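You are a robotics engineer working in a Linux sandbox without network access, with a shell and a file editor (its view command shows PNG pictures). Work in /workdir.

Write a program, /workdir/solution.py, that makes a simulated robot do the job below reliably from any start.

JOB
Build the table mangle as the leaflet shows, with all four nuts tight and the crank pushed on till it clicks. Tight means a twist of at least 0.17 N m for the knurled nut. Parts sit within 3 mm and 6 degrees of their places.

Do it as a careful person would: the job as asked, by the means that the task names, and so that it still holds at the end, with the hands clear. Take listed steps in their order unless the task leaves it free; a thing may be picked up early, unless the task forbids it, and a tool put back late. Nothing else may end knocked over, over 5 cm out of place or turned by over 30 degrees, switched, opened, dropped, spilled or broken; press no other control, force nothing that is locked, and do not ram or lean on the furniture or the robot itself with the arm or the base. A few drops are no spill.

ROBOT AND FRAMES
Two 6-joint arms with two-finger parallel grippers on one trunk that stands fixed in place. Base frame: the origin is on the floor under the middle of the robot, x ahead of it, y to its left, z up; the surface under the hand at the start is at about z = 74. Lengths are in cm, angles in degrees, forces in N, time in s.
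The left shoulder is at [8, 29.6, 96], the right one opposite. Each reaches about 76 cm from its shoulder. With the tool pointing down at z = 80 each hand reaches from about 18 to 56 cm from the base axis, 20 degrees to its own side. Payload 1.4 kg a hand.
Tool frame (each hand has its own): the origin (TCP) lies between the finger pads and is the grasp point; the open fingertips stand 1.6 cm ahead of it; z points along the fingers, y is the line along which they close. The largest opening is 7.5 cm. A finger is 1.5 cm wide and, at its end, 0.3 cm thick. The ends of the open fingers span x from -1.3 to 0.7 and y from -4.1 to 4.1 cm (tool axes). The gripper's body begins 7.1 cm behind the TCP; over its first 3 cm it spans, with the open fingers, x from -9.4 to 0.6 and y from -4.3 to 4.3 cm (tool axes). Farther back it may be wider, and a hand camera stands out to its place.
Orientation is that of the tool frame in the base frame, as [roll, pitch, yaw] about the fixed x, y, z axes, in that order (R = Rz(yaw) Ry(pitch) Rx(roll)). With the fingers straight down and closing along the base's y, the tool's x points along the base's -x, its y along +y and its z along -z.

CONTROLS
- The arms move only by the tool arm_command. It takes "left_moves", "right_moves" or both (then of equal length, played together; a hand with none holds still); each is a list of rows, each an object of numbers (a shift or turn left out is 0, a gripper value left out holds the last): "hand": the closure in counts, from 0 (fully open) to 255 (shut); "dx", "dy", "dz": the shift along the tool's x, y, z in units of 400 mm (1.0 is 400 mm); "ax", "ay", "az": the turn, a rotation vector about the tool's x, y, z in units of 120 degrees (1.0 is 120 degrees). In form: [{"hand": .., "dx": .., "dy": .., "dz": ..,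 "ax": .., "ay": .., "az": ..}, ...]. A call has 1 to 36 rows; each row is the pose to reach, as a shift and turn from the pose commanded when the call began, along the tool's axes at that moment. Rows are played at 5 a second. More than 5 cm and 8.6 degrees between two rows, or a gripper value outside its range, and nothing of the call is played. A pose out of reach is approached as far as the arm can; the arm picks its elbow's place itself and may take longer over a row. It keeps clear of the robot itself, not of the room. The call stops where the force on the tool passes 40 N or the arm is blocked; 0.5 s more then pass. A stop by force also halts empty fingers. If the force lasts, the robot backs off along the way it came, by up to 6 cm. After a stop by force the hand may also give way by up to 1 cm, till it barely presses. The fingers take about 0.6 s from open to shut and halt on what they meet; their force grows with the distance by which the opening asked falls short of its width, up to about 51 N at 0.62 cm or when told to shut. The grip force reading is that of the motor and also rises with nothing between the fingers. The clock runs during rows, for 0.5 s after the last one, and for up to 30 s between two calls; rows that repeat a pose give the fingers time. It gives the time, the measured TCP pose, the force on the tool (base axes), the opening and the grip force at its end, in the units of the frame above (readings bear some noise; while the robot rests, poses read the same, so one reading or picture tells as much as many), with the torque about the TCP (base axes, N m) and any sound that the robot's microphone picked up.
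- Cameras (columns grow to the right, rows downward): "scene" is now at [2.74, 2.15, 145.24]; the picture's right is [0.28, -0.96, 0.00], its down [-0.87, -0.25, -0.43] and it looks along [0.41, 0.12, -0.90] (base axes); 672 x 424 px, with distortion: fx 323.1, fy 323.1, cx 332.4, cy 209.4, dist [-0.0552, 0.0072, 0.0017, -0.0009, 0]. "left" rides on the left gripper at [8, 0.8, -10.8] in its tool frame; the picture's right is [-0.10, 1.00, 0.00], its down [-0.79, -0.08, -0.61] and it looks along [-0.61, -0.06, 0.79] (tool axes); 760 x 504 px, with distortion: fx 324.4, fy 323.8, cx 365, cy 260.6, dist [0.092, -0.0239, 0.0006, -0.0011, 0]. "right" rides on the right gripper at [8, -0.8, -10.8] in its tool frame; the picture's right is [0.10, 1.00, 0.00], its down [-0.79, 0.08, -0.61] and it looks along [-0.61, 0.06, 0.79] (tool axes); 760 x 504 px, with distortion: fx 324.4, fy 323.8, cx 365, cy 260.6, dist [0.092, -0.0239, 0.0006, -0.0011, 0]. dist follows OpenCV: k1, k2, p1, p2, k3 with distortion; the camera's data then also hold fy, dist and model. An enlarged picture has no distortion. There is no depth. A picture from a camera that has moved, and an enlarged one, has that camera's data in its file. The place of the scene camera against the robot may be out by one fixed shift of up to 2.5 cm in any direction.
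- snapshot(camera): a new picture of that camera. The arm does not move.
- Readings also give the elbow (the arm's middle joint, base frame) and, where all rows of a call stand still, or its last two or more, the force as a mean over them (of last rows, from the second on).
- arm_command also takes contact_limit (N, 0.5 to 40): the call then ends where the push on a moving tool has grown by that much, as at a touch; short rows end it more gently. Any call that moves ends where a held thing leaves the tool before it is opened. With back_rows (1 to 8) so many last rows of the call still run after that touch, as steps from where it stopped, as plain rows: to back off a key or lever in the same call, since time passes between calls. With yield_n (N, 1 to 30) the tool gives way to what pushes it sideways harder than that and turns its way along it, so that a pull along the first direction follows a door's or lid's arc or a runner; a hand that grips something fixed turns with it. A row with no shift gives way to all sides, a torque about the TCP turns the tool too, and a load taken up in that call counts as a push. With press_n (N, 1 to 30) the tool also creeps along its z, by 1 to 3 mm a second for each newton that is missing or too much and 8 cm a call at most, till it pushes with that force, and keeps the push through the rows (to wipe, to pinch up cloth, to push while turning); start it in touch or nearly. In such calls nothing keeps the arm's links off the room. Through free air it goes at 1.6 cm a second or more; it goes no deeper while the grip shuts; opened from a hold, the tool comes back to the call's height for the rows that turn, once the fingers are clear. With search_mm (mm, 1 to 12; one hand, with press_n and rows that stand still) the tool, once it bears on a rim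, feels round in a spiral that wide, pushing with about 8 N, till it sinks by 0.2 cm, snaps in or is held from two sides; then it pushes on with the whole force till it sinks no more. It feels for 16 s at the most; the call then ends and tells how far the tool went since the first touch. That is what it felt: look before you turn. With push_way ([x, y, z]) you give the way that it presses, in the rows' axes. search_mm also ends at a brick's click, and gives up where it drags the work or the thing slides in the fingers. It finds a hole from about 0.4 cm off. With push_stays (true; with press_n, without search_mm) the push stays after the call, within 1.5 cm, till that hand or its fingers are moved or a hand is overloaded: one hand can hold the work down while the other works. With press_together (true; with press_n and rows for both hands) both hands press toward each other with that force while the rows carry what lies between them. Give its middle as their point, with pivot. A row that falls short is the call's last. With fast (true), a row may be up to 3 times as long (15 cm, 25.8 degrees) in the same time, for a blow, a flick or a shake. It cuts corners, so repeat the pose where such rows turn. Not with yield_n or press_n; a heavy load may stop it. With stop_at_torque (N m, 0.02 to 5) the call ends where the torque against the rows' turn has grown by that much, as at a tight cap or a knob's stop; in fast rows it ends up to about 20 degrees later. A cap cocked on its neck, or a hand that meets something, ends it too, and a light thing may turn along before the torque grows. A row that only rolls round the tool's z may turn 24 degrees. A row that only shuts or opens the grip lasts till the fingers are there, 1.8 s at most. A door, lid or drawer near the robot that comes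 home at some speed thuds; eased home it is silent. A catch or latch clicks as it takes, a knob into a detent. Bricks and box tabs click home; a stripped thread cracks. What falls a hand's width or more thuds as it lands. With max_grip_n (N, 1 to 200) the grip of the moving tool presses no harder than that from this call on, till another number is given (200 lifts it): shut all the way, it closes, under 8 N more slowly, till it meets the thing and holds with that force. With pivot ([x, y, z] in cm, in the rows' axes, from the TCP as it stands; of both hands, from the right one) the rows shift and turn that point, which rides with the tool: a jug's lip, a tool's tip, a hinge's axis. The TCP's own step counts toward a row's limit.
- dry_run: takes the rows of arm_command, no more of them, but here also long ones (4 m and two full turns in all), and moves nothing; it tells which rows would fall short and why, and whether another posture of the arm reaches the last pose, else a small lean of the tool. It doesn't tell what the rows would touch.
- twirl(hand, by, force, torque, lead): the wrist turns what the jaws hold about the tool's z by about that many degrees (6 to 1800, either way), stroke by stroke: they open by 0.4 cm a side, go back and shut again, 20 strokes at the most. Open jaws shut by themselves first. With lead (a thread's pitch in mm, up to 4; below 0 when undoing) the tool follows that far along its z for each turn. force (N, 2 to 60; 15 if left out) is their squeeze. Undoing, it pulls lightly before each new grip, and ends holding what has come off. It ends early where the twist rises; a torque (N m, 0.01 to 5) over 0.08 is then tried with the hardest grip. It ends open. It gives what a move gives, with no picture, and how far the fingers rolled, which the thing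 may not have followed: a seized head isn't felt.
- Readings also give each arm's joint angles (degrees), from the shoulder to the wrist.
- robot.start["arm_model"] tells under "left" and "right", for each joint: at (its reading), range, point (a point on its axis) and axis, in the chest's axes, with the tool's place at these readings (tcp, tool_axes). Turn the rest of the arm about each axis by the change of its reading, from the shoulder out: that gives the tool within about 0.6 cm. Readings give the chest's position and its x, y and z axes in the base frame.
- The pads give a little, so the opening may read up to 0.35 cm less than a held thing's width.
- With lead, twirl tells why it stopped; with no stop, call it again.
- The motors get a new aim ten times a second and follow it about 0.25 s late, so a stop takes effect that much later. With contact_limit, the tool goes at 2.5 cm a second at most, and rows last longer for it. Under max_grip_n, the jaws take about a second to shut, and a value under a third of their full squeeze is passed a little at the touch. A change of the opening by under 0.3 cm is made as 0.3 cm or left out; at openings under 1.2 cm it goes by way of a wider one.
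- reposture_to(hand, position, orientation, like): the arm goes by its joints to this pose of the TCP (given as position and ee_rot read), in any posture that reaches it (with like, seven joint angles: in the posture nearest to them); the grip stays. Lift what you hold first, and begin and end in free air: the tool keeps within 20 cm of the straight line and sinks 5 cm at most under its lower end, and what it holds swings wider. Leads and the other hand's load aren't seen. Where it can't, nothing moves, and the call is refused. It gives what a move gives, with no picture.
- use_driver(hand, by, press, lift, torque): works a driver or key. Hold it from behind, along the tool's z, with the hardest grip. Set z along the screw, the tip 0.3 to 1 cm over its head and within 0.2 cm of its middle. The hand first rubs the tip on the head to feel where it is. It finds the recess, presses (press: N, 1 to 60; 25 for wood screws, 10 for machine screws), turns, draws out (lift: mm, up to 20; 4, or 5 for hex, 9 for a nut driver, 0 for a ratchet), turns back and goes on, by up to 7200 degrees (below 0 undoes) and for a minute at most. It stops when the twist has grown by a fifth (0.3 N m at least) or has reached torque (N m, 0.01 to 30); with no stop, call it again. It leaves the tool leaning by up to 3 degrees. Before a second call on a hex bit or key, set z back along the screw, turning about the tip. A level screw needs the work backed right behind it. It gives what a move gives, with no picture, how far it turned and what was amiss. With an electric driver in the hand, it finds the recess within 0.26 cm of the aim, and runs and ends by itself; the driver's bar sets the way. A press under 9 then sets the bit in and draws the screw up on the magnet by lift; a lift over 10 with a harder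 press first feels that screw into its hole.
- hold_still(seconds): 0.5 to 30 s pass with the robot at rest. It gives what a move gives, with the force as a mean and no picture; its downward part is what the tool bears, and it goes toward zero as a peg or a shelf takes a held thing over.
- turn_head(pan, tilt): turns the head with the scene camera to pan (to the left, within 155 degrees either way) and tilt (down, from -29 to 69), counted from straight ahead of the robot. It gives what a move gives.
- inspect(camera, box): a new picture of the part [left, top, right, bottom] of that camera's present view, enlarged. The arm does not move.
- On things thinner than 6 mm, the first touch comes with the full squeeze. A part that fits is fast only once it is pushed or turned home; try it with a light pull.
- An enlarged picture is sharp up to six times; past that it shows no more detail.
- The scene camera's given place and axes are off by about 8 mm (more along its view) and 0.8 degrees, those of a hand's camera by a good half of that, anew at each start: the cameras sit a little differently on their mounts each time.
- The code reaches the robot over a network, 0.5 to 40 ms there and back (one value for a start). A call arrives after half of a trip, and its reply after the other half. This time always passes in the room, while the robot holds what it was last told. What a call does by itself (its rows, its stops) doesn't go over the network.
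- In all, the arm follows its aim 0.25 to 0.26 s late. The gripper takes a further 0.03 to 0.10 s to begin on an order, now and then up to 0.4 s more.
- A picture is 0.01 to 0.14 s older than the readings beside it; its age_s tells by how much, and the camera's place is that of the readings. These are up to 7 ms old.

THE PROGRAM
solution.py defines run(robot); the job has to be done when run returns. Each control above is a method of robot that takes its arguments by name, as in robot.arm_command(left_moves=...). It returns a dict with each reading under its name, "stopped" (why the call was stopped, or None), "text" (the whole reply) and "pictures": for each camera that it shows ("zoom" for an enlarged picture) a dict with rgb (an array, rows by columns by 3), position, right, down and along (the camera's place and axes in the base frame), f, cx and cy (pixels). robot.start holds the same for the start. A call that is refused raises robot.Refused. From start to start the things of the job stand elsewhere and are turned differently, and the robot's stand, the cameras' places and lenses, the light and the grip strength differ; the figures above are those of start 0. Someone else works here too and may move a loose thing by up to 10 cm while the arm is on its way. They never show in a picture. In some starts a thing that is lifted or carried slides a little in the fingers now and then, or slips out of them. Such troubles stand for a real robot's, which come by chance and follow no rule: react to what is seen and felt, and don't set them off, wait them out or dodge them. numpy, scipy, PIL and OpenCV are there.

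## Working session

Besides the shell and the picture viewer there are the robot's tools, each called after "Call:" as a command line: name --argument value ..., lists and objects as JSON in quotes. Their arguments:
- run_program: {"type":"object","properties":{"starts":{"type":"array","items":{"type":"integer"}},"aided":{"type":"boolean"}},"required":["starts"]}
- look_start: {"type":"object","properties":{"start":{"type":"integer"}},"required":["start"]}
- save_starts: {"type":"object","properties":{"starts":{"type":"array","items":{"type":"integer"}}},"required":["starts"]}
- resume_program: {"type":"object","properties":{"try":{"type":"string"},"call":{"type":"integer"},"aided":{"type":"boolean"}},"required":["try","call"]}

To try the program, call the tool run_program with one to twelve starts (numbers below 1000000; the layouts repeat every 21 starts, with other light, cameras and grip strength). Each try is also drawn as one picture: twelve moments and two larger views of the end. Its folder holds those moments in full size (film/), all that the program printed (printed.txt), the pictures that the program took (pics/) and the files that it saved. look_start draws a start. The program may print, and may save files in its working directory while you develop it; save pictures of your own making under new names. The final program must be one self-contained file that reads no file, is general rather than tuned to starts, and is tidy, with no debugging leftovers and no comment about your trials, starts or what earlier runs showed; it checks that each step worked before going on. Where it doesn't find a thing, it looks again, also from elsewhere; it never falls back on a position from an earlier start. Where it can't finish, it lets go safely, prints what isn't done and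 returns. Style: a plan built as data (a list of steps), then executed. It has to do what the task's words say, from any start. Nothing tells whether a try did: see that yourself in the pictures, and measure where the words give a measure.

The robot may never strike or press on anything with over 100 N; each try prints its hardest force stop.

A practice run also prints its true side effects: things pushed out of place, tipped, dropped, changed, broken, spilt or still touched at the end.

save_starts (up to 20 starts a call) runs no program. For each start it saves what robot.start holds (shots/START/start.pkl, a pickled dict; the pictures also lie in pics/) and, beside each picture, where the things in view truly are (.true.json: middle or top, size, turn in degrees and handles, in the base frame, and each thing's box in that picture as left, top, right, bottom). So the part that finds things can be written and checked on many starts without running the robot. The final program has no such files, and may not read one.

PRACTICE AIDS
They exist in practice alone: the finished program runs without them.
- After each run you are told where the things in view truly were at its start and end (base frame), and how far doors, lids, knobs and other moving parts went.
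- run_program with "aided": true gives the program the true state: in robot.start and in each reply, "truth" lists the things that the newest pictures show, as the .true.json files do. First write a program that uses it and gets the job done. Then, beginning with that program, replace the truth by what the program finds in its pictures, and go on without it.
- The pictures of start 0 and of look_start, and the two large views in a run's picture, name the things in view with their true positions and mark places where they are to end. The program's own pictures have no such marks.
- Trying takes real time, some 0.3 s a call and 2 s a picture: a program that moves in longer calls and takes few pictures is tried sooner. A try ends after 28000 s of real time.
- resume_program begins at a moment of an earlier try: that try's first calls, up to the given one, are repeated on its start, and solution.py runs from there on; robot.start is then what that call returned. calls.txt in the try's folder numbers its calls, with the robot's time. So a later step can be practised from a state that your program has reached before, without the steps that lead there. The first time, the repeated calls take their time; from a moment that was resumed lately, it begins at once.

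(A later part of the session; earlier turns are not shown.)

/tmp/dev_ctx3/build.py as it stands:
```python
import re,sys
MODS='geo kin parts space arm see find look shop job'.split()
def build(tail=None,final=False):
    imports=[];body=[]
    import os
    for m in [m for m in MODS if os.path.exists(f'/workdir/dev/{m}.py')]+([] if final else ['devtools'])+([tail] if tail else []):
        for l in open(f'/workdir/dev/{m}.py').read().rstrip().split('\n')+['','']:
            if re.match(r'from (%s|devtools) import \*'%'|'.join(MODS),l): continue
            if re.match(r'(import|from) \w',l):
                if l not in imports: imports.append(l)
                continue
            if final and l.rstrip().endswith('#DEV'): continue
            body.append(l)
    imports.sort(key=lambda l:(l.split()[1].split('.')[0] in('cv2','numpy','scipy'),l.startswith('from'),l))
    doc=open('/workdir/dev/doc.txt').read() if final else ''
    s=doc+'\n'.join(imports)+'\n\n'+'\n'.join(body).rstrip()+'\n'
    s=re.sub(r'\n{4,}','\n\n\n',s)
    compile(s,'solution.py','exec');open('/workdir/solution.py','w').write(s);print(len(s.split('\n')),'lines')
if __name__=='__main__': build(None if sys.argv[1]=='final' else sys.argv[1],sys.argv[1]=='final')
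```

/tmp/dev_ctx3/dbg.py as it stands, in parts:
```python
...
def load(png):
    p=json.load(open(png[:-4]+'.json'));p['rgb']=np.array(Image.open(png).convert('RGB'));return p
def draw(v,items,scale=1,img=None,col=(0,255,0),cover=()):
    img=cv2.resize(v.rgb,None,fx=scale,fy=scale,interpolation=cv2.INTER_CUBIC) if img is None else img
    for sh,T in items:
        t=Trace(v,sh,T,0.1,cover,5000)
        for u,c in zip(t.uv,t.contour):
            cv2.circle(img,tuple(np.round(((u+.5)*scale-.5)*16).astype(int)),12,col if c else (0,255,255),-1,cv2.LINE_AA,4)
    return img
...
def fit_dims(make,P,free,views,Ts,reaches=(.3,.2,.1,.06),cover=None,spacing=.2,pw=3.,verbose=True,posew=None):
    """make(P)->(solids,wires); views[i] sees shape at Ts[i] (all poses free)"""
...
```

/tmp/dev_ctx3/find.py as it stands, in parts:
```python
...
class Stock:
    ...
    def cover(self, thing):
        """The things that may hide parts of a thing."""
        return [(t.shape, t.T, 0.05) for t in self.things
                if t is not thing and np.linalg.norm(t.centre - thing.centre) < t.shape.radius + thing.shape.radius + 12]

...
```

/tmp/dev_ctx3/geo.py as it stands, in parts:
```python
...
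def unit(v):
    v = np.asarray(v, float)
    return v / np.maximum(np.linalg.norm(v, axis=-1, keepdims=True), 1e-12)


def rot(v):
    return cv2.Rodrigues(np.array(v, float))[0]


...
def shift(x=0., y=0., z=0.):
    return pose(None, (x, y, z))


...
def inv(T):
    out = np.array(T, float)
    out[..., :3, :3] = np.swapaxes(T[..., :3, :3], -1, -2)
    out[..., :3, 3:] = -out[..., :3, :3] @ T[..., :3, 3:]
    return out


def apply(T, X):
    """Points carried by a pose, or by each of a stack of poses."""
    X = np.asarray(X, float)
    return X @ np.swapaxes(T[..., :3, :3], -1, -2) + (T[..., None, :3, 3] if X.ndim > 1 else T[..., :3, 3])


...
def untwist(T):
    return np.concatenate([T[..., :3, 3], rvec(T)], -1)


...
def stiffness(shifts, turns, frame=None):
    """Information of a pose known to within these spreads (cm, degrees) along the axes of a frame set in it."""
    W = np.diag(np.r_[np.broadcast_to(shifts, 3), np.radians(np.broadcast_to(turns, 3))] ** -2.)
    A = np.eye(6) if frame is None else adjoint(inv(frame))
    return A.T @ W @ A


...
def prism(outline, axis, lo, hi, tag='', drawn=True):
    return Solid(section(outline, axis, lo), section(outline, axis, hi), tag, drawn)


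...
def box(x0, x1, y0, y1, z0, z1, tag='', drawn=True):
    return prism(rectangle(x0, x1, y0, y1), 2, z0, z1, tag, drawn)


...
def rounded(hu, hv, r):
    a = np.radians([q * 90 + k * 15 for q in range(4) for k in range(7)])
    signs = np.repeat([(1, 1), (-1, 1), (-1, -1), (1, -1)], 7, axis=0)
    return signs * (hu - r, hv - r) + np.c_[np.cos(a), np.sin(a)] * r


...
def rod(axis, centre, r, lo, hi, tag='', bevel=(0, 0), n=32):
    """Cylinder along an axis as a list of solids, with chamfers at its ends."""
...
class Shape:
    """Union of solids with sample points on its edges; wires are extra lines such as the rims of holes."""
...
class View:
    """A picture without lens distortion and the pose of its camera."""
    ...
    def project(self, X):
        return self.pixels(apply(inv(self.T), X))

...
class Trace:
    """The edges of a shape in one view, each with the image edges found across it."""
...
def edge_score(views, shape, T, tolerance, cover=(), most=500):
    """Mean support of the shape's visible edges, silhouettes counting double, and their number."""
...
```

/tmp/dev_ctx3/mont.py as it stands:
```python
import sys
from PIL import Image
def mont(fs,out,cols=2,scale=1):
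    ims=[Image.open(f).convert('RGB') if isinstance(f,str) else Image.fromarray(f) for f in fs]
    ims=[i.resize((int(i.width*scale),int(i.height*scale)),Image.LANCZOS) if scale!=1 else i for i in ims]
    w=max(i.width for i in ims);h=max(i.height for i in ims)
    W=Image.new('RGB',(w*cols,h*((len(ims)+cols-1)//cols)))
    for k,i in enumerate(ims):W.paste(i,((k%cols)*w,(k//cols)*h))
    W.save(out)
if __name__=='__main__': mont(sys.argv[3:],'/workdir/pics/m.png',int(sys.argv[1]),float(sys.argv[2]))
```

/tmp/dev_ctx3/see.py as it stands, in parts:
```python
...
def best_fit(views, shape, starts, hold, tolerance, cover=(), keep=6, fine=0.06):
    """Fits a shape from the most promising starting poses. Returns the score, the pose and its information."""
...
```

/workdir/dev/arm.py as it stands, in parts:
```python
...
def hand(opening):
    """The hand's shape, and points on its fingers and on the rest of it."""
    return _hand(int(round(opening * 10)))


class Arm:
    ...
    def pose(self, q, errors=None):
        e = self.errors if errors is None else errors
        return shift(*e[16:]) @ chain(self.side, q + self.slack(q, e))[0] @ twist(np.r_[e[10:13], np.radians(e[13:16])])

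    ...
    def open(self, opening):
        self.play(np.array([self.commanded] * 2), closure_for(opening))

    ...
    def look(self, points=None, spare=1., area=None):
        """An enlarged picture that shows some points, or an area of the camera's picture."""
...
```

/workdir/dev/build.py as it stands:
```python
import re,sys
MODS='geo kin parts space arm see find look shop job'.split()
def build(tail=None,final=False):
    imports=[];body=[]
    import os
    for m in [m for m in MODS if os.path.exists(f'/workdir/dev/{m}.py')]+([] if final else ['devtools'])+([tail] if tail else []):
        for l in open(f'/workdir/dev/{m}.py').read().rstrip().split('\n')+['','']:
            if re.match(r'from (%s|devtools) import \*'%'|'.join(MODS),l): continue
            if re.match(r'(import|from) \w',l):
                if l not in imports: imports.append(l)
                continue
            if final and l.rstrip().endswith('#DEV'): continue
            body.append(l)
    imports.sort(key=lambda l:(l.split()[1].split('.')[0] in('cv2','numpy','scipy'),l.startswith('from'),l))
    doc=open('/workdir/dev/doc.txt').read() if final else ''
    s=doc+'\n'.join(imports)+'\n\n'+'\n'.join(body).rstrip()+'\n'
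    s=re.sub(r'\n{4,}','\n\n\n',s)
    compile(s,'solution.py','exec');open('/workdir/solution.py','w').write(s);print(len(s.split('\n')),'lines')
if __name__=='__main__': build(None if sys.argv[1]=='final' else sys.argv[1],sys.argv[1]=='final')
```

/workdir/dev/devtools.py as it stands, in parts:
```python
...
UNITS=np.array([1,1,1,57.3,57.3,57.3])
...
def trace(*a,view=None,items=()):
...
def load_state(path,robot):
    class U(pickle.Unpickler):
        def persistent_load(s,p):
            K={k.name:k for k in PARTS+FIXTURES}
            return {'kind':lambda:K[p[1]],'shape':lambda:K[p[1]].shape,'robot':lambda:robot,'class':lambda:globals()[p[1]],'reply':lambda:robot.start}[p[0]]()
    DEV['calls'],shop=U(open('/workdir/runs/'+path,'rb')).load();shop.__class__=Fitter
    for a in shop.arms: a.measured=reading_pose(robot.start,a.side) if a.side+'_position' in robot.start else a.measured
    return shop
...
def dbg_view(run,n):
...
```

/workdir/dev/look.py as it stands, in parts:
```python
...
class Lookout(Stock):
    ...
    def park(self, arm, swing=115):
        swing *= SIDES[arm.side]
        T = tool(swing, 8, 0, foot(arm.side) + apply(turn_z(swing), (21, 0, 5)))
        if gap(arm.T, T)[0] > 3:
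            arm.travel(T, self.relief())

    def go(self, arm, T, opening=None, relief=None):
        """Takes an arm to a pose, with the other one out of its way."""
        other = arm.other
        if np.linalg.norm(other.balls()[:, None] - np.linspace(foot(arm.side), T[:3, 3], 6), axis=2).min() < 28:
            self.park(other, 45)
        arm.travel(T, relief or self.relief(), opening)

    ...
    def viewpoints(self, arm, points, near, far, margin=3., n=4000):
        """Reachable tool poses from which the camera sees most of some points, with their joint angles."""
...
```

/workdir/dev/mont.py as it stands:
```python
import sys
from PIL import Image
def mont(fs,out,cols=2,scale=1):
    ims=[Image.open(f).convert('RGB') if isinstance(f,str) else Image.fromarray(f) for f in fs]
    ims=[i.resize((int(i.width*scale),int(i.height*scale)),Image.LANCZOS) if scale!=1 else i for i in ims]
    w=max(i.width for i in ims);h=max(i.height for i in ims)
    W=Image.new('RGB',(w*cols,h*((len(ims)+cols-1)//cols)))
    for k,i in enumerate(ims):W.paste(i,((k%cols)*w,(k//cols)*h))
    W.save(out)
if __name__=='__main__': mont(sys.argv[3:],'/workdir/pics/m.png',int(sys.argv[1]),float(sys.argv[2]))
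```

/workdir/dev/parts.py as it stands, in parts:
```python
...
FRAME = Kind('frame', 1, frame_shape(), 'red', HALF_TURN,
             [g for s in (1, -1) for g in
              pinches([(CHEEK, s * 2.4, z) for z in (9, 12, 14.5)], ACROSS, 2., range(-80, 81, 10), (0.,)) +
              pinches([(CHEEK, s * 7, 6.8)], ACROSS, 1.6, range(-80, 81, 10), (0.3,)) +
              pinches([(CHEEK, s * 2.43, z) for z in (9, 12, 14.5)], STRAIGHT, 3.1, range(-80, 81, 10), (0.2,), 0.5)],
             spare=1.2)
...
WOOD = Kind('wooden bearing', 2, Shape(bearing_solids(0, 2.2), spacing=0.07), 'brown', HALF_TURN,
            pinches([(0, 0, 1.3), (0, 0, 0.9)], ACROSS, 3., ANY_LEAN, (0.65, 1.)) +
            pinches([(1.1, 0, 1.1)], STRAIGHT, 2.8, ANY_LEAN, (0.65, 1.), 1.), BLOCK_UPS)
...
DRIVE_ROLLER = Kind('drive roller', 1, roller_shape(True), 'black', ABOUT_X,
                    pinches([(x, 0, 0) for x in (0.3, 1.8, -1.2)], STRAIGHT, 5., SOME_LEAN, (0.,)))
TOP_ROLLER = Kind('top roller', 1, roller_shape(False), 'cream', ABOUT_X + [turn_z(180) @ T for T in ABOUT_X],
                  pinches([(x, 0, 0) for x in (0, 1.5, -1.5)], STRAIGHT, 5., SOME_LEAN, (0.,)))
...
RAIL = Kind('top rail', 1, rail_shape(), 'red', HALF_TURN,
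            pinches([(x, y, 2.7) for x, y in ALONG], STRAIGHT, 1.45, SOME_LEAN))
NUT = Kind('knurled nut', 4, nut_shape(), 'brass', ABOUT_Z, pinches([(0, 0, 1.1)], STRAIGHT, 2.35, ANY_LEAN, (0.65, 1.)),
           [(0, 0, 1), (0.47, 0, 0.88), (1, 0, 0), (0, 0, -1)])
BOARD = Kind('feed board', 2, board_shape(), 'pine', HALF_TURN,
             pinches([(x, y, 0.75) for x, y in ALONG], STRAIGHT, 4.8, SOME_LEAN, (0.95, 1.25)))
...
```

View /workdir/pics/m.png

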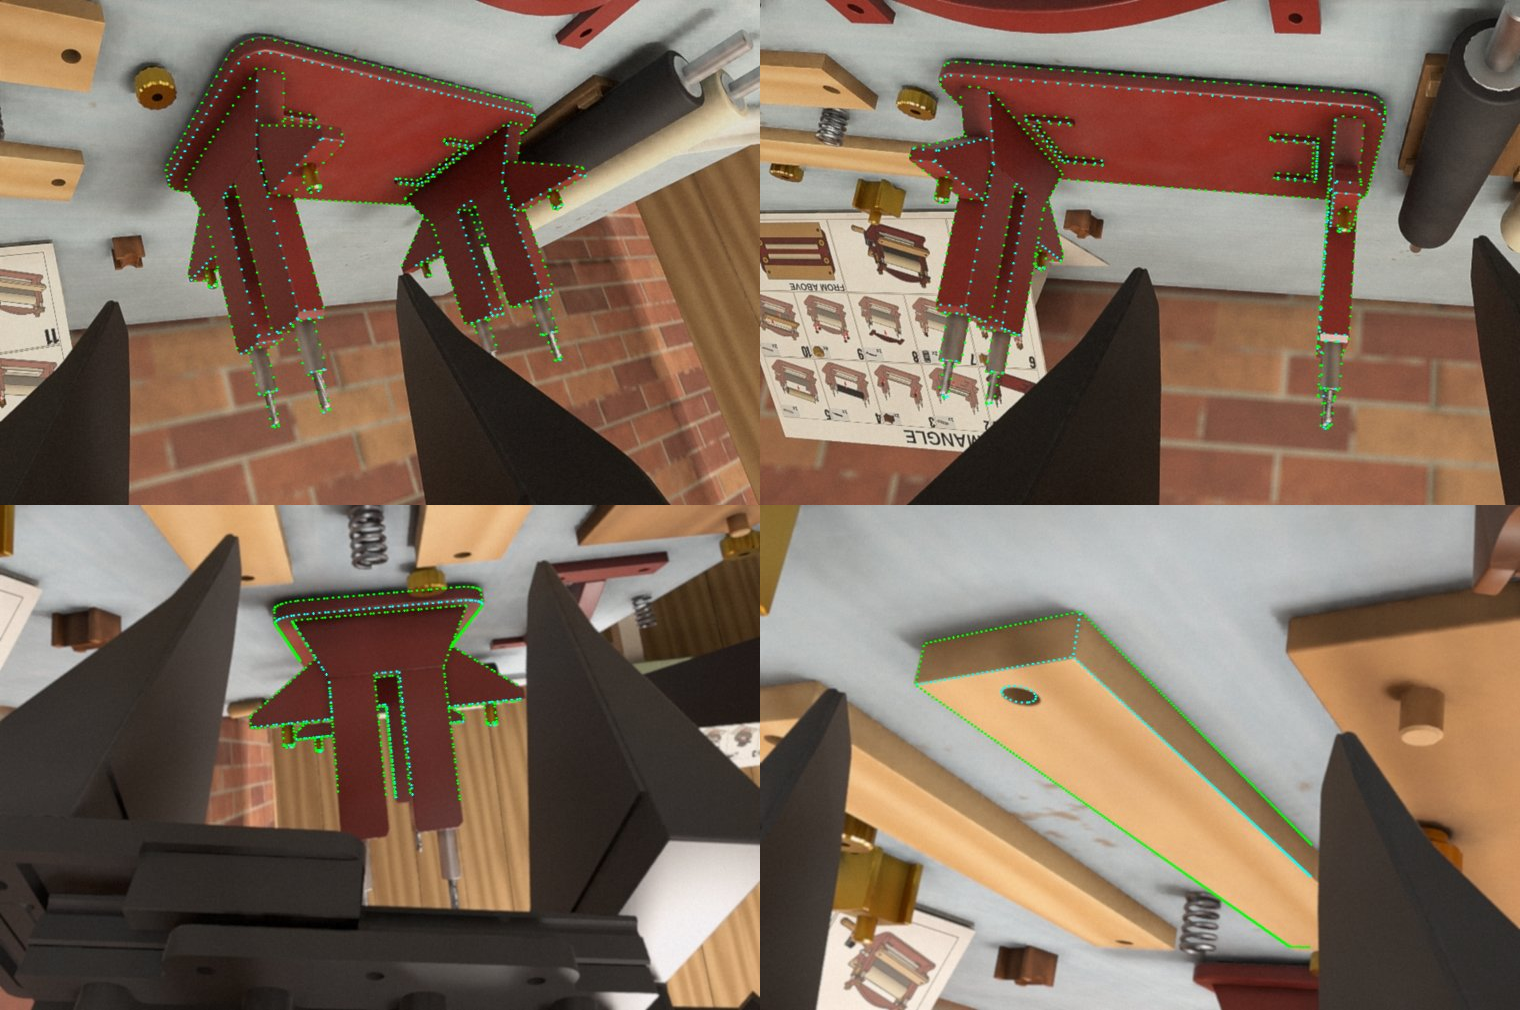

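```bash
cd /workdir/dev; cat > e6.py <<'E'
from devtools import *
@guarded
def run(robot):
    S=load_state('016_start8/state_map.pkl',robot);L,R=S.arms;F=S.frame;done=[]
    sk=FRAME.skin
    sets=[sk[(sk[:,0]>10)&(sk[:,2]>13)],sk[(sk[:,0]<-10)&(sk[:,2]>13)],sk[(sk[:,0]>8)&(sk[:,2]<9)],sk[(sk[:,0]<-8)&(sk[:,2]<9)],sk[sk[:,0]>10],sk[sk[:,0]<-10],sk]
    for arm,n in ((L,21),(R,7)):
        for i in range(n):
            P=sets[i%7];P=apply(F.T,P[::len(P)//20]);near=(13,13,15,15,20,20,28)[i%7]
            T,q=S.viewpoints(arm,P,near,near+(10 if arm is L else 22),2.,8000)
            if not len(T): continue
            e=unit((T@arm.mount)[:,:3,3]-P.mean(0))
            k=np.argmax(np.min([np.linalg.norm(e-d,axis=1) for j,d in done if j==i%7]+[np.linalg.norm(e-(0,0,1),axis=1)*1.5],0));done.append((i%7,e[k]))
            S.go(arm,T[k],7.5);v=arm.look(P,2.5)
            eye=shift(*v.T[:3,3]);g=np.arange(-1.5,1.6,.75)
            st=[eye@pose(rot(v.T[:3,:3]@np.radians([a,b,0])))@inv(eye)@F.T for a in g for b in g]
            sc,U,_=best_fit([v],F.shape,st,stiffness(1,2),.3,S.cover(F));trace(arm.side,i,sc,untwist(inv(F.T)@U)*UNITS,view=v,items=[(F.shape,U)])
        S.park(arm)
E
python3 build.py e6
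```

```text
2153 lines
```

Call:
resume_program --try "016_start8" --call 91 --aided true

```text
start 8: the program ran to its end; ended at 404 s after 66 calls; force stops 0; side effects: none; picture: runs/018_start8/film.png
truly, at the start (base frame, cm): mangle frame middle [45.2, 33.2, 84.7], turned -92.0 degrees; drip pan middle [35.7, 79.3, 75.0], turned -73.0 degrees; drive roller middle [42.4, 53.1, 77.4], turned 90.0 degrees; top roller middle [41.0, 61.8, 77.4], turned -90.0 degrees; wooden bearing middle [63.8, 18.1, 75.1], turned -170.0 degrees; brass bearing middle [41.4, -24.0, 76.1], turned 152.0 degrees; coil spring middle [45.2, 5.8, 75.3], turned 93.0 degrees; feed board middle [40.3, -2.7, 74.6], turned -90.0 degrees; wooden bearing middle [27.1, -18.4, 75.1], turned -32.0 degrees; brass bearing middle [59.1, -0.9, 76.1], turned -85.0 degrees; coil spring middle [21.8, 28.4, 75.3], turned -90.0 degrees; feed board middle [50.8, -2.1, 74.6], turned -95.0 degrees; top rail middle [29.1, 29.9, 75.9], turned -87.0 degrees; knurled nut middle [55.0, -6.9, 74.8], turned 68.0 degrees; knurled nut middle [41.8, 14.7, 74.8], turned -166.0 degrees; knurled nut middle [22.5, 13.1, 74.8], turned 1.0 degrees
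truly, at the end (base frame, cm): mangle frame middle [45.2, 33.2, 84.7], turned -92.0 degrees; drip pan middle [35.7, 79.3, 75.0], turned -73.0 degrees; drive roller middle [42.4, 53.1, 77.4], turned 90.0 degrees; top roller middle [41.0, 61.8, 77.4], turned -90.0 degrees; wooden bearing middle [63.8, 18.1, 75.1], turned -170.0 degrees; brass bearing middle [41.4, -24.0, 76.1], turned 152.0 degrees; coil spring middle [45.2, 5.8, 75.3], turned 93.0 degrees; feed board middle [40.3, -2.7, 74.6], turned -90.0 degrees; wooden bearing middle [27.1, -18.4, 75.1], turned -32.0 degrees; brass bearing middle [59.1, -0.9, 76.1], turned -85.0 degrees; coil spring middle [21.8, 28.4, 75.3], turned -90.0 degrees; feed board middle [50.8, -2.1, 74.6], turned -95.0 degrees; top rail middle [29.1, 29.9, 75.9], turned -87.0 degrees; knurled nut middle [55.0, -6.9, 74.8], turned 68.0 degrees; knurled nut middle [41.8, 14.7, 74.8], turned -166.0 degrees; knurled nut middle [22.5, 13.1, 74.8], turned 1.0 degrees
```

```bash
cd /workdir; d=$(ls -d runs/*|tail -1); cut -c1-200 $d/log.txt; cd dev; rm -f ../pics/m.png; python3 mont.py 6 .42 ../$d/dbg/*.jpg
```

```text
c93 left 0 0.73 [-0.35 0.30 0.22 0.23 0.42 0.10] #1
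c96 left 1 0.76 [0.30 0.43 0.29 0.45 -0.27 0.37] #2
c99 left 2 0.72 [0.12 0.09 0.33 -0.11 0.03 0.05] #3
c101 left 3 0.63 [-0.31 0.39 0.22 -0.23 0.32 0.04] #4
c103 left 4 0.70 [0.06 0.13 0.18 0.05 -0.15 0.12] #5
c105 left 5 0.66 [-0.17 0.30 0.24 -0.35 0.33 0.04] #6
c107 left 6 0.61 [0.13 0.17 0.22 0.05 0.18 -0.23] #7
c109 left 7 0.72 [-0.10 0.29 0.11 0.13 0.19 -0.12] #8
c112 left 8 0.64 [-0.20 0.30 0.12 -0.13 0.19 -0.07] #9
c114 left 9 0.70 [-0.26 0.12 0.03 0.37 -0.53 0.17] #10
c117 left 10 0.67 [0.18 0.26 0.28 -0.19 0.37 0.07] #11
c119 left 11 0.67 [-0.17 0.34 0.07 0.70 0.45 -0.12] #12
c121 left 12 0.73 [-0.00 0.27 0.00 0.28 0.64 -0.21] #13
c124 left 13 0.60 [-0.14 0.25 0.13 0.09 -0.04 -0.34] #14
c126 left 14 0.74 [-0.14 0.10 0.04 0.21 -0.58 -0.09] #15
c128 left 15 0.71 [-0.12 0.34 0.13 -0.09 0.32 -0.25] #16
c130 left 16 0.62 [-0.17 0.40 0.33 0.41 0.32 -0.47] #17
c132 left 17 0.63 [-0.14 0.40 0.21 0.30 0.39 -0.11] #18
c134 left 18 0.72 [-0.20 0.12 0.03 0.26 -0.43 -0.07] #19
c137 left 19 0.69 [0.07 0.15 0.14 -0.14 0.55 -0.04] #20
c139 left 20 0.60 [0.02 0.18 0.04 0.12 -0.09 -0.01] #21
c144 right 1 0.60 [-0.14 0.07 0.24 0.40 0.31 -0.15] #22
c146 right 2 0.69 [-0.04 0.33 0.03 0.64 0.05 -0.16] #23
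c148 right 3 0.59 [-0.18 0.08 0.17 0.22 0.32 0.07] #24
c150 right 4 0.62 [-0.11 -0.02 0.29 0.52 -0.40 -0.17] #25
c152 right 5 0.59 [-0.13 0.13 0.10 -0.13 0.37 0.00] #26
c154 right 6 0.60 [-0.04 0.11 0.31 0.56 0.00 -0.38] #27
c157 END real=362
```

View /workdir/pics/m.png

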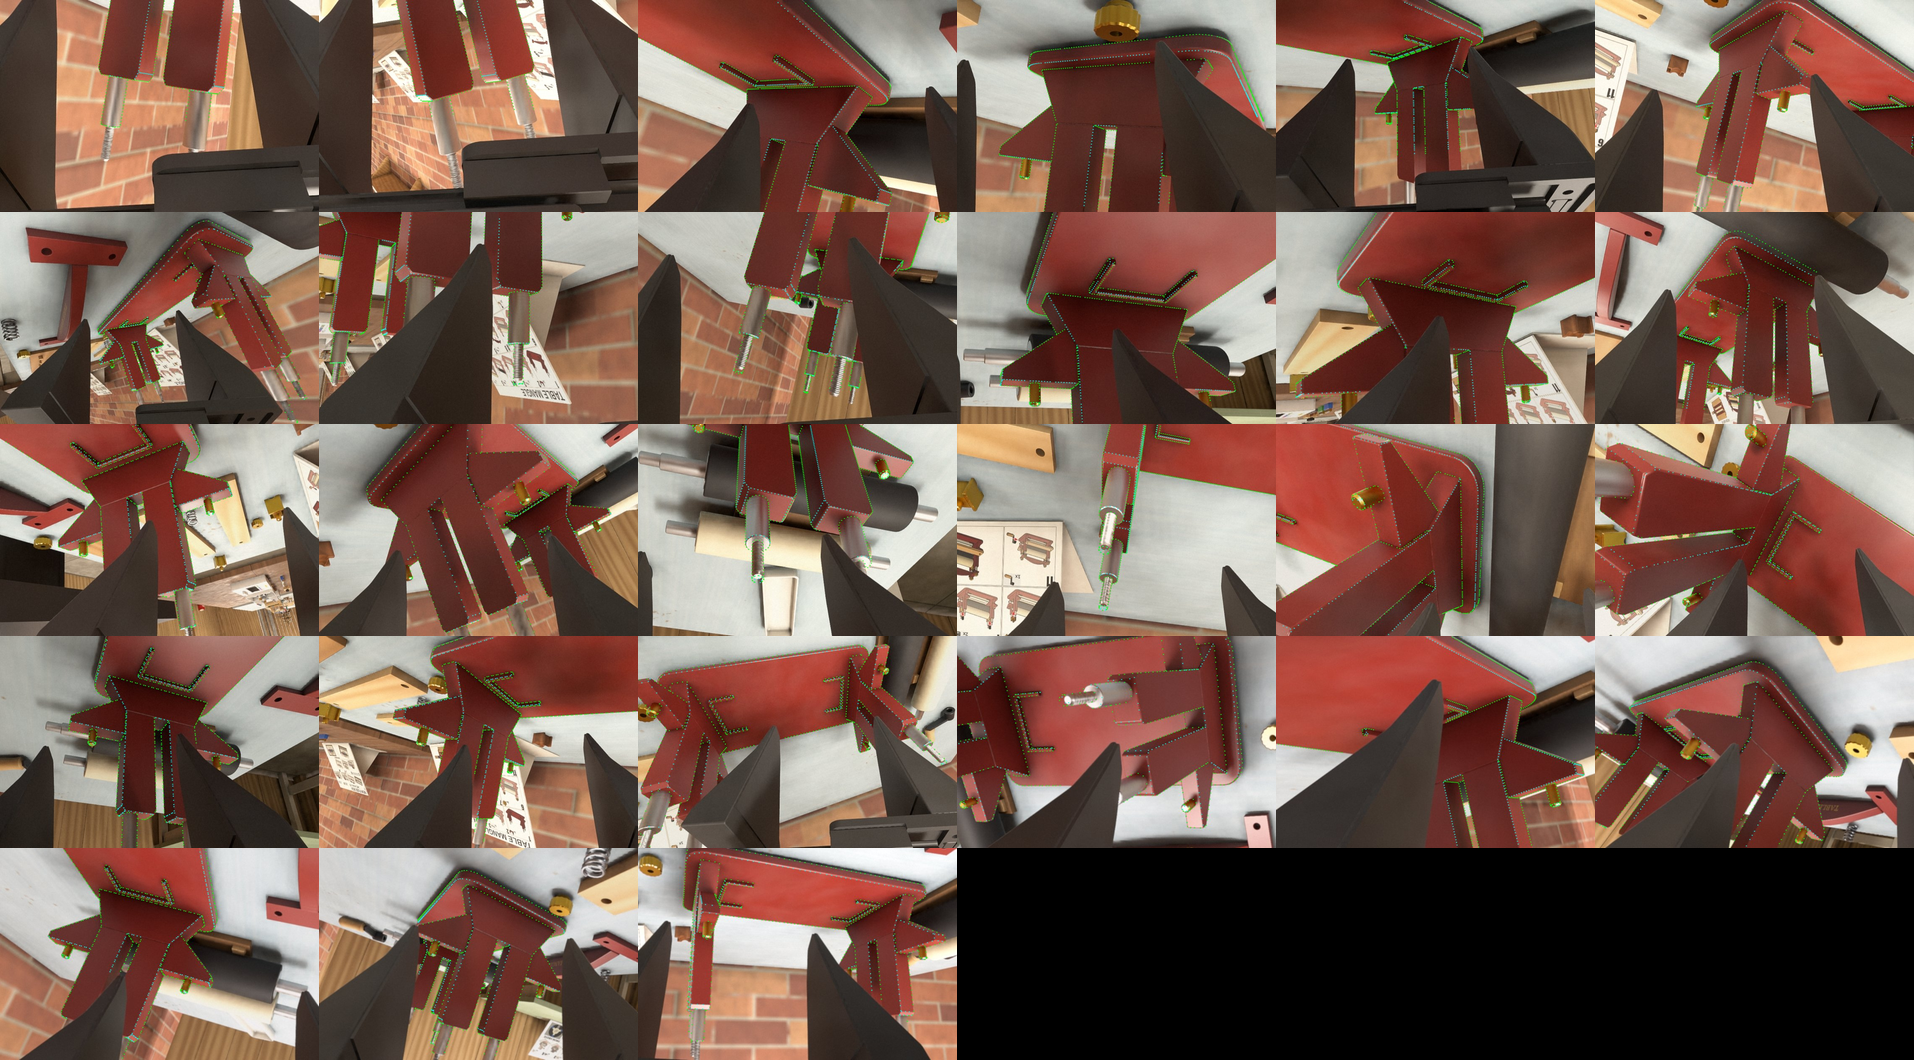

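```bash
cd /workdir/dev; cat > q3.py <<'E'
from devtools import *
from mont import mont
V=[dbg_view(18,n) for n in range(1,28)];pickle.dump([(v.file,v.T,v.tool,v.width,v.items[0]) for v in V],open('/tmp/fv.pkl','wb'))
def crop(n,P,r=90,s=2.6):
    v=V[n-1];u=v.project(apply(v.items[0],P));u=np.clip(u,(r*1.3,r),v.size-(r*1.3,r)).astype(int)
    im=v.rgb[u[1]-r:u[1]+r,u[0]-int(r*1.3):u[0]+int(r*1.3)];im=(255*(im/255.)**.6).astype(np.uint8)
    return cv2.resize(im,None,fx=s,fy=s,interpolation=cv2.INTER_CUBIC)
mont([crop(4,(-15,-5,1)),crop(3,(13,-7,1)),crop(10,(9,0,1)),crop(2,(-12.6,-1.5,15.9)),crop(15,(12.6,-2,17)),crop(17,(-12.6,-7,8))],'../pics/m.png',3)
E
rm -f ../pics/m.png; python3 q3.py
```

```text
(no output)
```

View /workdir/pics/m.png

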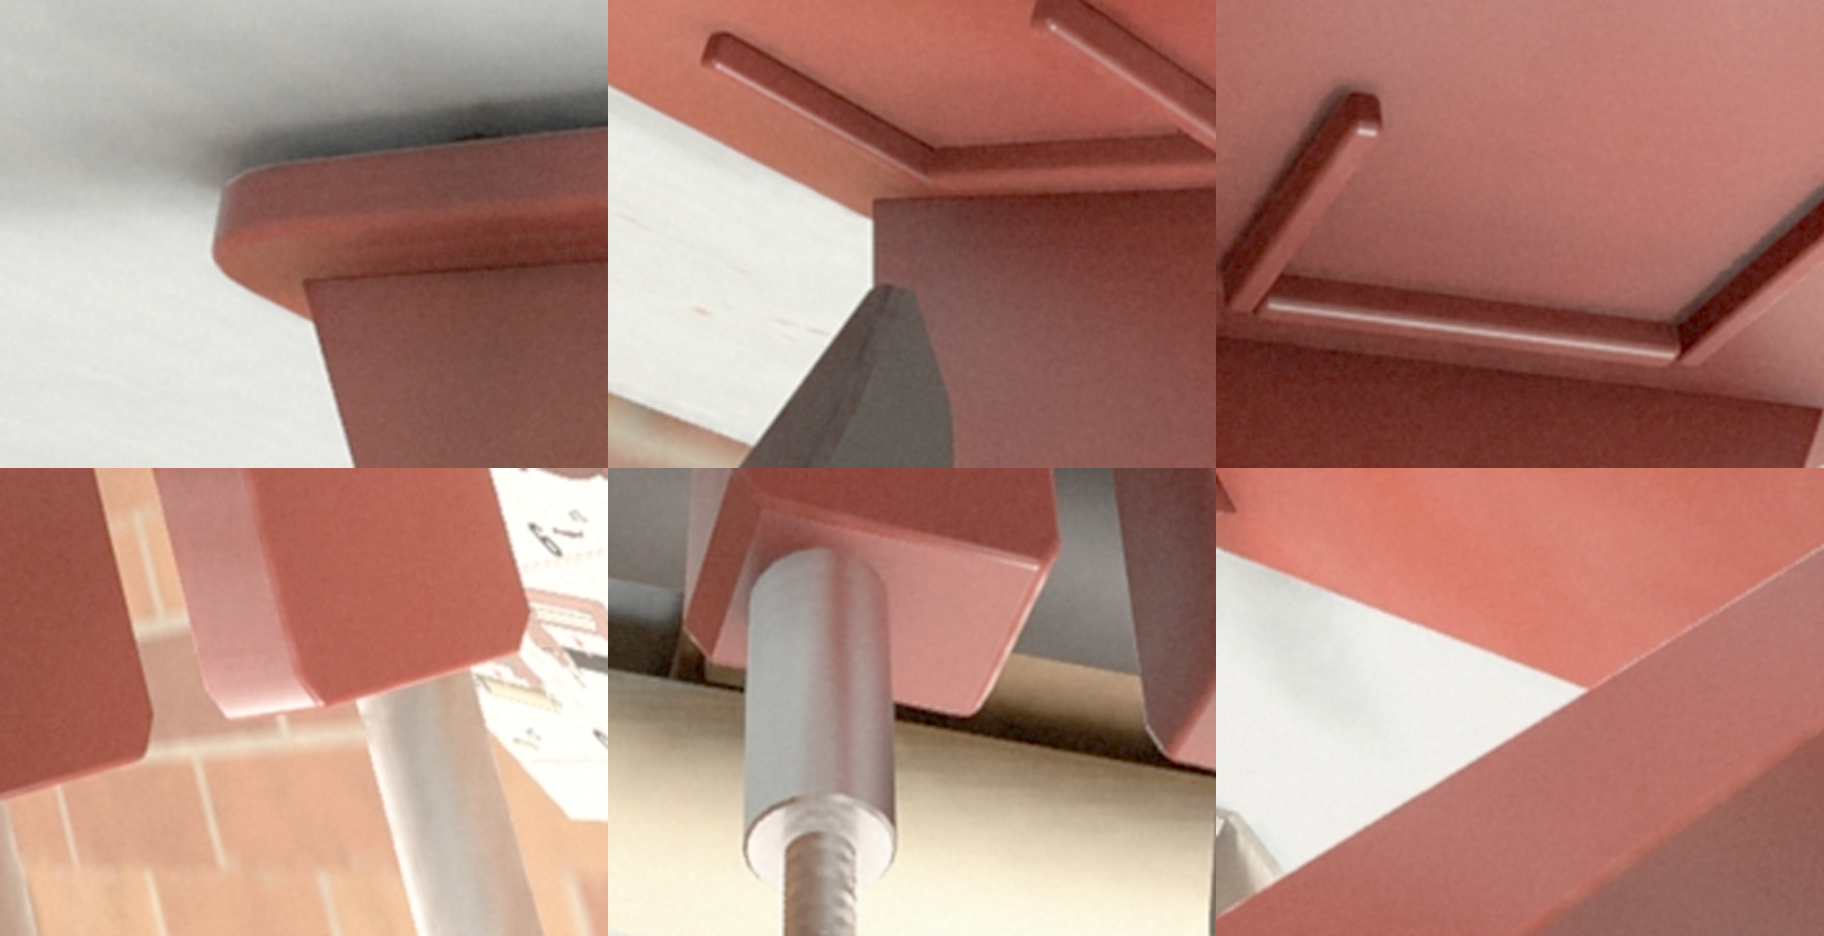

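```bash
cd /workdir/dev; cat > q4.py <<'E'
from devtools import *
import dbg
V=[];Ts=[]
for f,T,tool_,w,U in pickle.load(open('/tmp/fv.pkl','rb')):
    v=View(dbg.load(f),T);v.cover=[(hand(w)[0],tool_,.15)];V.append(v);Ts.append(U)
def make(P):
    g=type('P',(),P)
    solids=[prism(rounded(g.bx,g.by,g.br),2,g.z0,g.z1,'base')]
    for sx in (1,-1):
        x=sx*g.ch
        solids.append(prism([(-g.fy,g.z1),(g.fy,g.z1),(g.po,g.slot),(-g.po,g.slot)],0,x-g.t,x+g.t,'foot'))
        solids.append(box(sx*g.gx,sx*(g.gx+g.gw),-g.gy,g.gy,g.z1,g.z1+g.gh,'guide'))
        for sy in (1,-1):
            post=[(g.pi,g.slot),(g.po,g.slot),(g.po,g.co),(g.to,g.top),(g.ti,g.top),(g.pi,g.ci)]
            br=[(g.po,g.b0),(g.bw,g.b1),(g.bw,g.bt),(g.po,g.bt)]
            solids.append(prism(np.array(post)*(sy,1),0,x-g.t,x+g.t,'post'))
            solids.append(prism(np.array(br)*(sy,1),0,x-g.bth,x+g.bth,'bracket'))
            solids.append(box(sx*g.gl,sx*(g.gx+g.gw),sy*g.gy,sy*(g.gy+g.gw),g.z1,g.z1+g.gh,'guide'))
            solids+=rod(2,(x,sy*g.sy),g.sr,g.top,g.st,'spacer')
            solids+=rod(2,(x,sy*g.sy),g.tr,g.st,g.tt,'stud',(0,.1))
            solids+=rod(2,(x,sy*g.py),g.pr,g.bt,g.pt,'peg',(0,.14))
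    return solids,[]
P=dict(bx=15,by=7.42,br=1.95,z0=.2,z1=1.2,ch=12.6,fy=6.2,po=3.98,slot=5.25,t=.97,gx=10.22,gw=.3,gy=2.91,gh=.4,gl=7.1,pi=.87,co=15.47,to=3.68,top=15.9,ti=1.1,ci=15.4,b0=3.2,bw=9.4,b1=7.27,bt=8,bth=.77,sy=2.92,sr=.64,st=19,tr=.28,tt=21.4,py=7.04,pr=.36,pt=9.55)
for it,re in enumerate([(.4,.3,.2),(.2,.12,.08),(.1,.07,.05)]):
    P,Ts=dbg.fit_dims(make,P,[k for k in P if k not in('tt','ch')],V,Ts,re,spacing=.1,pw=1.)
print(np.mean([T[2,3] for T in Ts]))
pickle.dump((P,Ts),open('/tmp/fp.pkl','wb'))
sh=Shape(*make(P),spacing=.1);print([round(edge_score([v],sh,T,.03)[0],2) for v,T in zip(V,Ts)])
E
time python3 q4.py
```

```text
Traceback (most recent call last):
  File "/workdir/dev/q4.py", line 5, in <module>
    v=View(dbg.load(f),T);v.cover=[(hand(w)[0],tool_,.15)];V.append(v);Ts.append(U)
           ~~~~~~~~^^^
  File "/workdir/dev/dbg.py", line 7, in load
    p=json.load(open(png[:-4]+'.json'));p['rgb']=np.array(Image.open(png).convert('RGB'));return p
                ~~~~^^^^^^^^^^^^^^^^^^
FileNotFoundError: [Errno 2] No such file or directory: '/workdir/runs/018_start8/pics/114_zoom..json'

real	0m1.524s
user	0m2.182s
sys	0m0.173s
```

```bash
cd /workdir/dev; sed -i "s/dbg.load(f)/dbg.load(f[:-4]+'png')/" q4.py; time python3 q4.py
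```

```text
bx=15.030(0.003) by=7.466(0.002) br=1.994(0.009) z0=0.203(0.007) z1=1.166(0.007) fy=6.183(0.003) po=4.007(0.002) slot=5.438(0.007) t=0.958(0.001) gx=10.463(0.003) gw=-0.037(0.003) gy=3.096(0.002) gh=0.314(0.002) gl=6.986(0.007) pi=0.880(0.001) co=15.674(0.007) to=3.713(0.004) top=16.082(0.005) ti=1.074(0.004) ci=15.745(0.010) b0=3.373(0.008) bw=9.459(0.004) b1=7.461(0.007) bt=8.208(0.006) bth=0.758(0.002) sy=2.926(0.002) sr=0.648(0.001) st=19.212(0.005) tr=0.277(0.002) py=7.058(0.002) pr=0.371(0.001) pt=9.752(0.006)
bx=15.032(0.003) by=7.464(0.002) br=1.987(0.009) z0=0.212(0.007) z1=1.162(0.007) fy=6.196(0.003) po=4.011(0.002) slot=5.451(0.007) t=0.951(0.001) gx=10.335(0.003) gw=-0.043(0.003) gy=3.116(0.002) gh=0.339(0.002) gl=6.968(0.007) pi=0.879(0.001) co=15.680(0.006) to=3.718(0.004) top=16.081(0.005) ti=1.076(0.004) ci=15.736(0.009) b0=3.373(0.008) bw=9.462(0.003) b1=7.462(0.007) bt=8.215(0.006) bth=0.753(0.002) sy=2.925(0.001) sr=0.650(0.001) st=19.214(0.005) tr=0.279(0.001) py=7.052(0.002) pr=0.375(0.001) pt=9.753(0.006)
bx=15.043(0.003) by=7.466(0.002) br=2.005(0.009) z0=0.205(0.007) z1=1.144(0.007) fy=6.198(0.003) po=4.009(0.002) slot=5.437(0.007) t=0.951(0.001) gx=10.275(0.003) gw=-0.019(0.003) gy=3.108(0.002) gh=0.353(0.002) gl=6.951(0.007) pi=0.879(0.001) co=15.663(0.007) to=3.718(0.004) top=16.069(0.005) ti=1.080(0.004) ci=15.724(0.010) b0=3.356(0.008) bw=9.461(0.003) b1=7.450(0.007) bt=8.198(0.006) bth=0.755(0.002) sy=2.925(0.001) sr=0.651(0.001) st=19.200(0.005) tr=0.277(0.001) py=7.050(0.002) pr=0.376(0.001) pt=9.739(0.006)
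73.92768735111488
[np.float64(0.7), np.float64(0.73), np.float64(0.69), np.float64(0.51), np.float64(0.7), np.float64(0.61), np.float64(0.63), np.float64(0.68), np.float64(0.65), np.float64(0.63), np.float64(0.62), np.float64(0.6), np.float64(0.64), np.float64(0.54), np.float64(0.65), np.float64(0.6), np.float64(0.5), np.float64(0.6), np.float64(0.66), np.float64(0.66), np.float64(0.57), np.float64(0.53), np.float64(0.57), np.float64(0.55), np.float64(0.57), np.float64(0.58), np.float64(0.56)]
real	0m26.799s
user	0m34.299s
sys	0m2.619s
```

```bash
cd /workdir/dev; cat > q5.py <<'E'
from devtools import *
import dbg
class R: start={}
S=load_state('016_start8/state_map.pkl',R());F=S.frame
P,Ts=pickle.load(open('/tmp/fp.pkl','rb'));V=[]
for (f,T,tool_,w,_),U in zip(pickle.load(open('/tmp/fv.pkl','rb')),Ts):
    C=F.T@inv(U);v=View(dbg.load(f[:-4]+'png'),C@T);v.cover=[(hand(w)[0],C@tool_,.15)];V.append(v)
print(F.T[2,3])
for t in S.things:
    if t.kind in (NUT,RAIL,BOARD,WOOD,DRIVE_ROLLER,TOP_ROLLER):
        vs=[v for v in V if Trace(v,t.shape,t.T,.1,S.cover(t)).n>60 and np.linalg.norm(v.T[:3,3]-t.centre)<48]
        if len(vs)>2:
            sc,T,I=best_fit(vs,t.shape,[shift(a,b,c)@t.T for a in(-.3,0,.3) for b in(-.3,0,.3) for c in(-.3,0)],stiffness(1,3),.15,S.cover(t),5,.04)
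            print(t.kind.name,len(vs),round(sc,2),(inv(F.T)@T)[:3,3],(inv(F.T)@T)[2,:3])
E
python3 q5.py
```

```text
73.96904696623373
top rail 7 0.49 [-3.807 16.192 -0.232] [-0.001  0.009  1.   ]
drive roller 8 0.52 [19.957  4.872  3.161] [-0.001  0.023  1.   ]
top roller 4 0.43 [28.638  5.114  3.251] [-0.013 -0.007  1.   ]
feed board 4 0.65 [-36.242   3.735  -0.29 ] [ 0.003 -0.007  1.   ]
feed board 5 0.54 [-35.239  -6.887  -0.321] [ 0.005 -0.008  1.   ]
knurled nut 12 0.47 [-18.675   2.649  -0.293] [ 0.097 -0.02   0.995]
wooden bearing 6 0.41 [-14.623 -19.342   1.906] [-0.017  0.039 -0.999]
```

```bash
cd /workdir/dev; python3 - <<'E'
s=open('q4.py').read()
i=s.index('P=dict(bx')
s=s[:i]+'''P,Ts=pickle.load(open('/tmp/fp.pkl','rb'))
for k in 'z0 z1 slot co top ci b0 b1 bt st pt'.split(): P[k]+=.2
Ts=[T@shift(z=-.2) for T in Ts]
P.update(z1=1.4,tt=21.4,gx=10.15,gy=2.95,gw=.3,gh=.3,gl=7)
for it,re in enumerate([(.2,.12,.08),(.1,.07,.05)]):
    P,Ts=dbg.fit_dims(make,P,[k for k in P if k not in('st','ch','gw','gh')],V,Ts,re,spacing=.1,pw=1.)
sh=Shape(*make(P),spacing=.1)
def crop(n,Q,r=70,s=3):
    v=V[n-1];T=Ts[n-1];im=dbg.draw(v,[(sh,T)],s,img=cv2.resize((255*(v.rgb/255.)**.7).astype(np.uint8),None,fx=s,fy=s,interpolation=cv2.INTER_CUBIC));u=np.clip(v.project(apply(T,Q)),(r*1.3,r),v.size-(r*1.3,r)).astype(int)*s
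    return im[u[1]-r*s:u[1]+r*s,u[0]-int(r*1.3*s):u[0]+int(r*1.3*s)]
dbg.mont([crop(10,(9,2,1)),crop(1,(12.6,2.9,20.5)),crop(2,(-12.6,2.9,20.5)),crop(15,(12.6,2.9,20)),crop(3,(9,0,1.4)),crop(4,(-15,-5,1))],'../pics/m.png',3)
'''
open('q6.py','w').write(s)
E
rm -f ../pics/m.png; python3 q6.py
```

```text
bx=15.008(0.003) by=7.455(0.002) br=1.957(0.009) z0=0.359(0.006) z1=1.375(0.006) fy=6.191(0.003) po=4.009(0.001) slot=5.639(0.005) t=0.954(0.001) gx=10.228(0.003) gy=2.927(0.002) gl=7.121(0.005) pi=0.879(0.001) co=15.874(0.005) to=3.716(0.004) top=16.273(0.003) ti=1.077(0.004) ci=15.930(0.009) b0=3.570(0.006) bw=9.459(0.003) b1=7.656(0.005) bt=8.403(0.004) bth=0.756(0.002) sy=2.924(0.001) sr=0.649(0.001) tr=0.286(0.001) tt=21.480(0.004) py=7.053(0.002) pr=0.376(0.001) pt=9.943(0.004)
bx=15.011(0.003) by=7.454(0.002) br=1.975(0.009) z0=0.347(0.006) z1=1.371(0.006) fy=6.193(0.003) po=4.009(0.002) slot=5.633(0.005) t=0.954(0.001) gx=10.230(0.003) gy=2.934(0.002) gl=7.121(0.006) pi=0.881(0.001) co=15.867(0.005) to=3.718(0.004) top=16.269(0.003) ti=1.084(0.004) ci=15.946(0.009) b0=3.555(0.006) bw=9.456(0.003) b1=7.652(0.006) bt=8.394(0.004) bth=0.758(0.002) sy=2.924(0.001) sr=0.650(0.001) tr=0.286(0.001) tt=21.478(0.004) py=7.054(0.002) pr=0.377(0.001) pt=9.935(0.004)
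```

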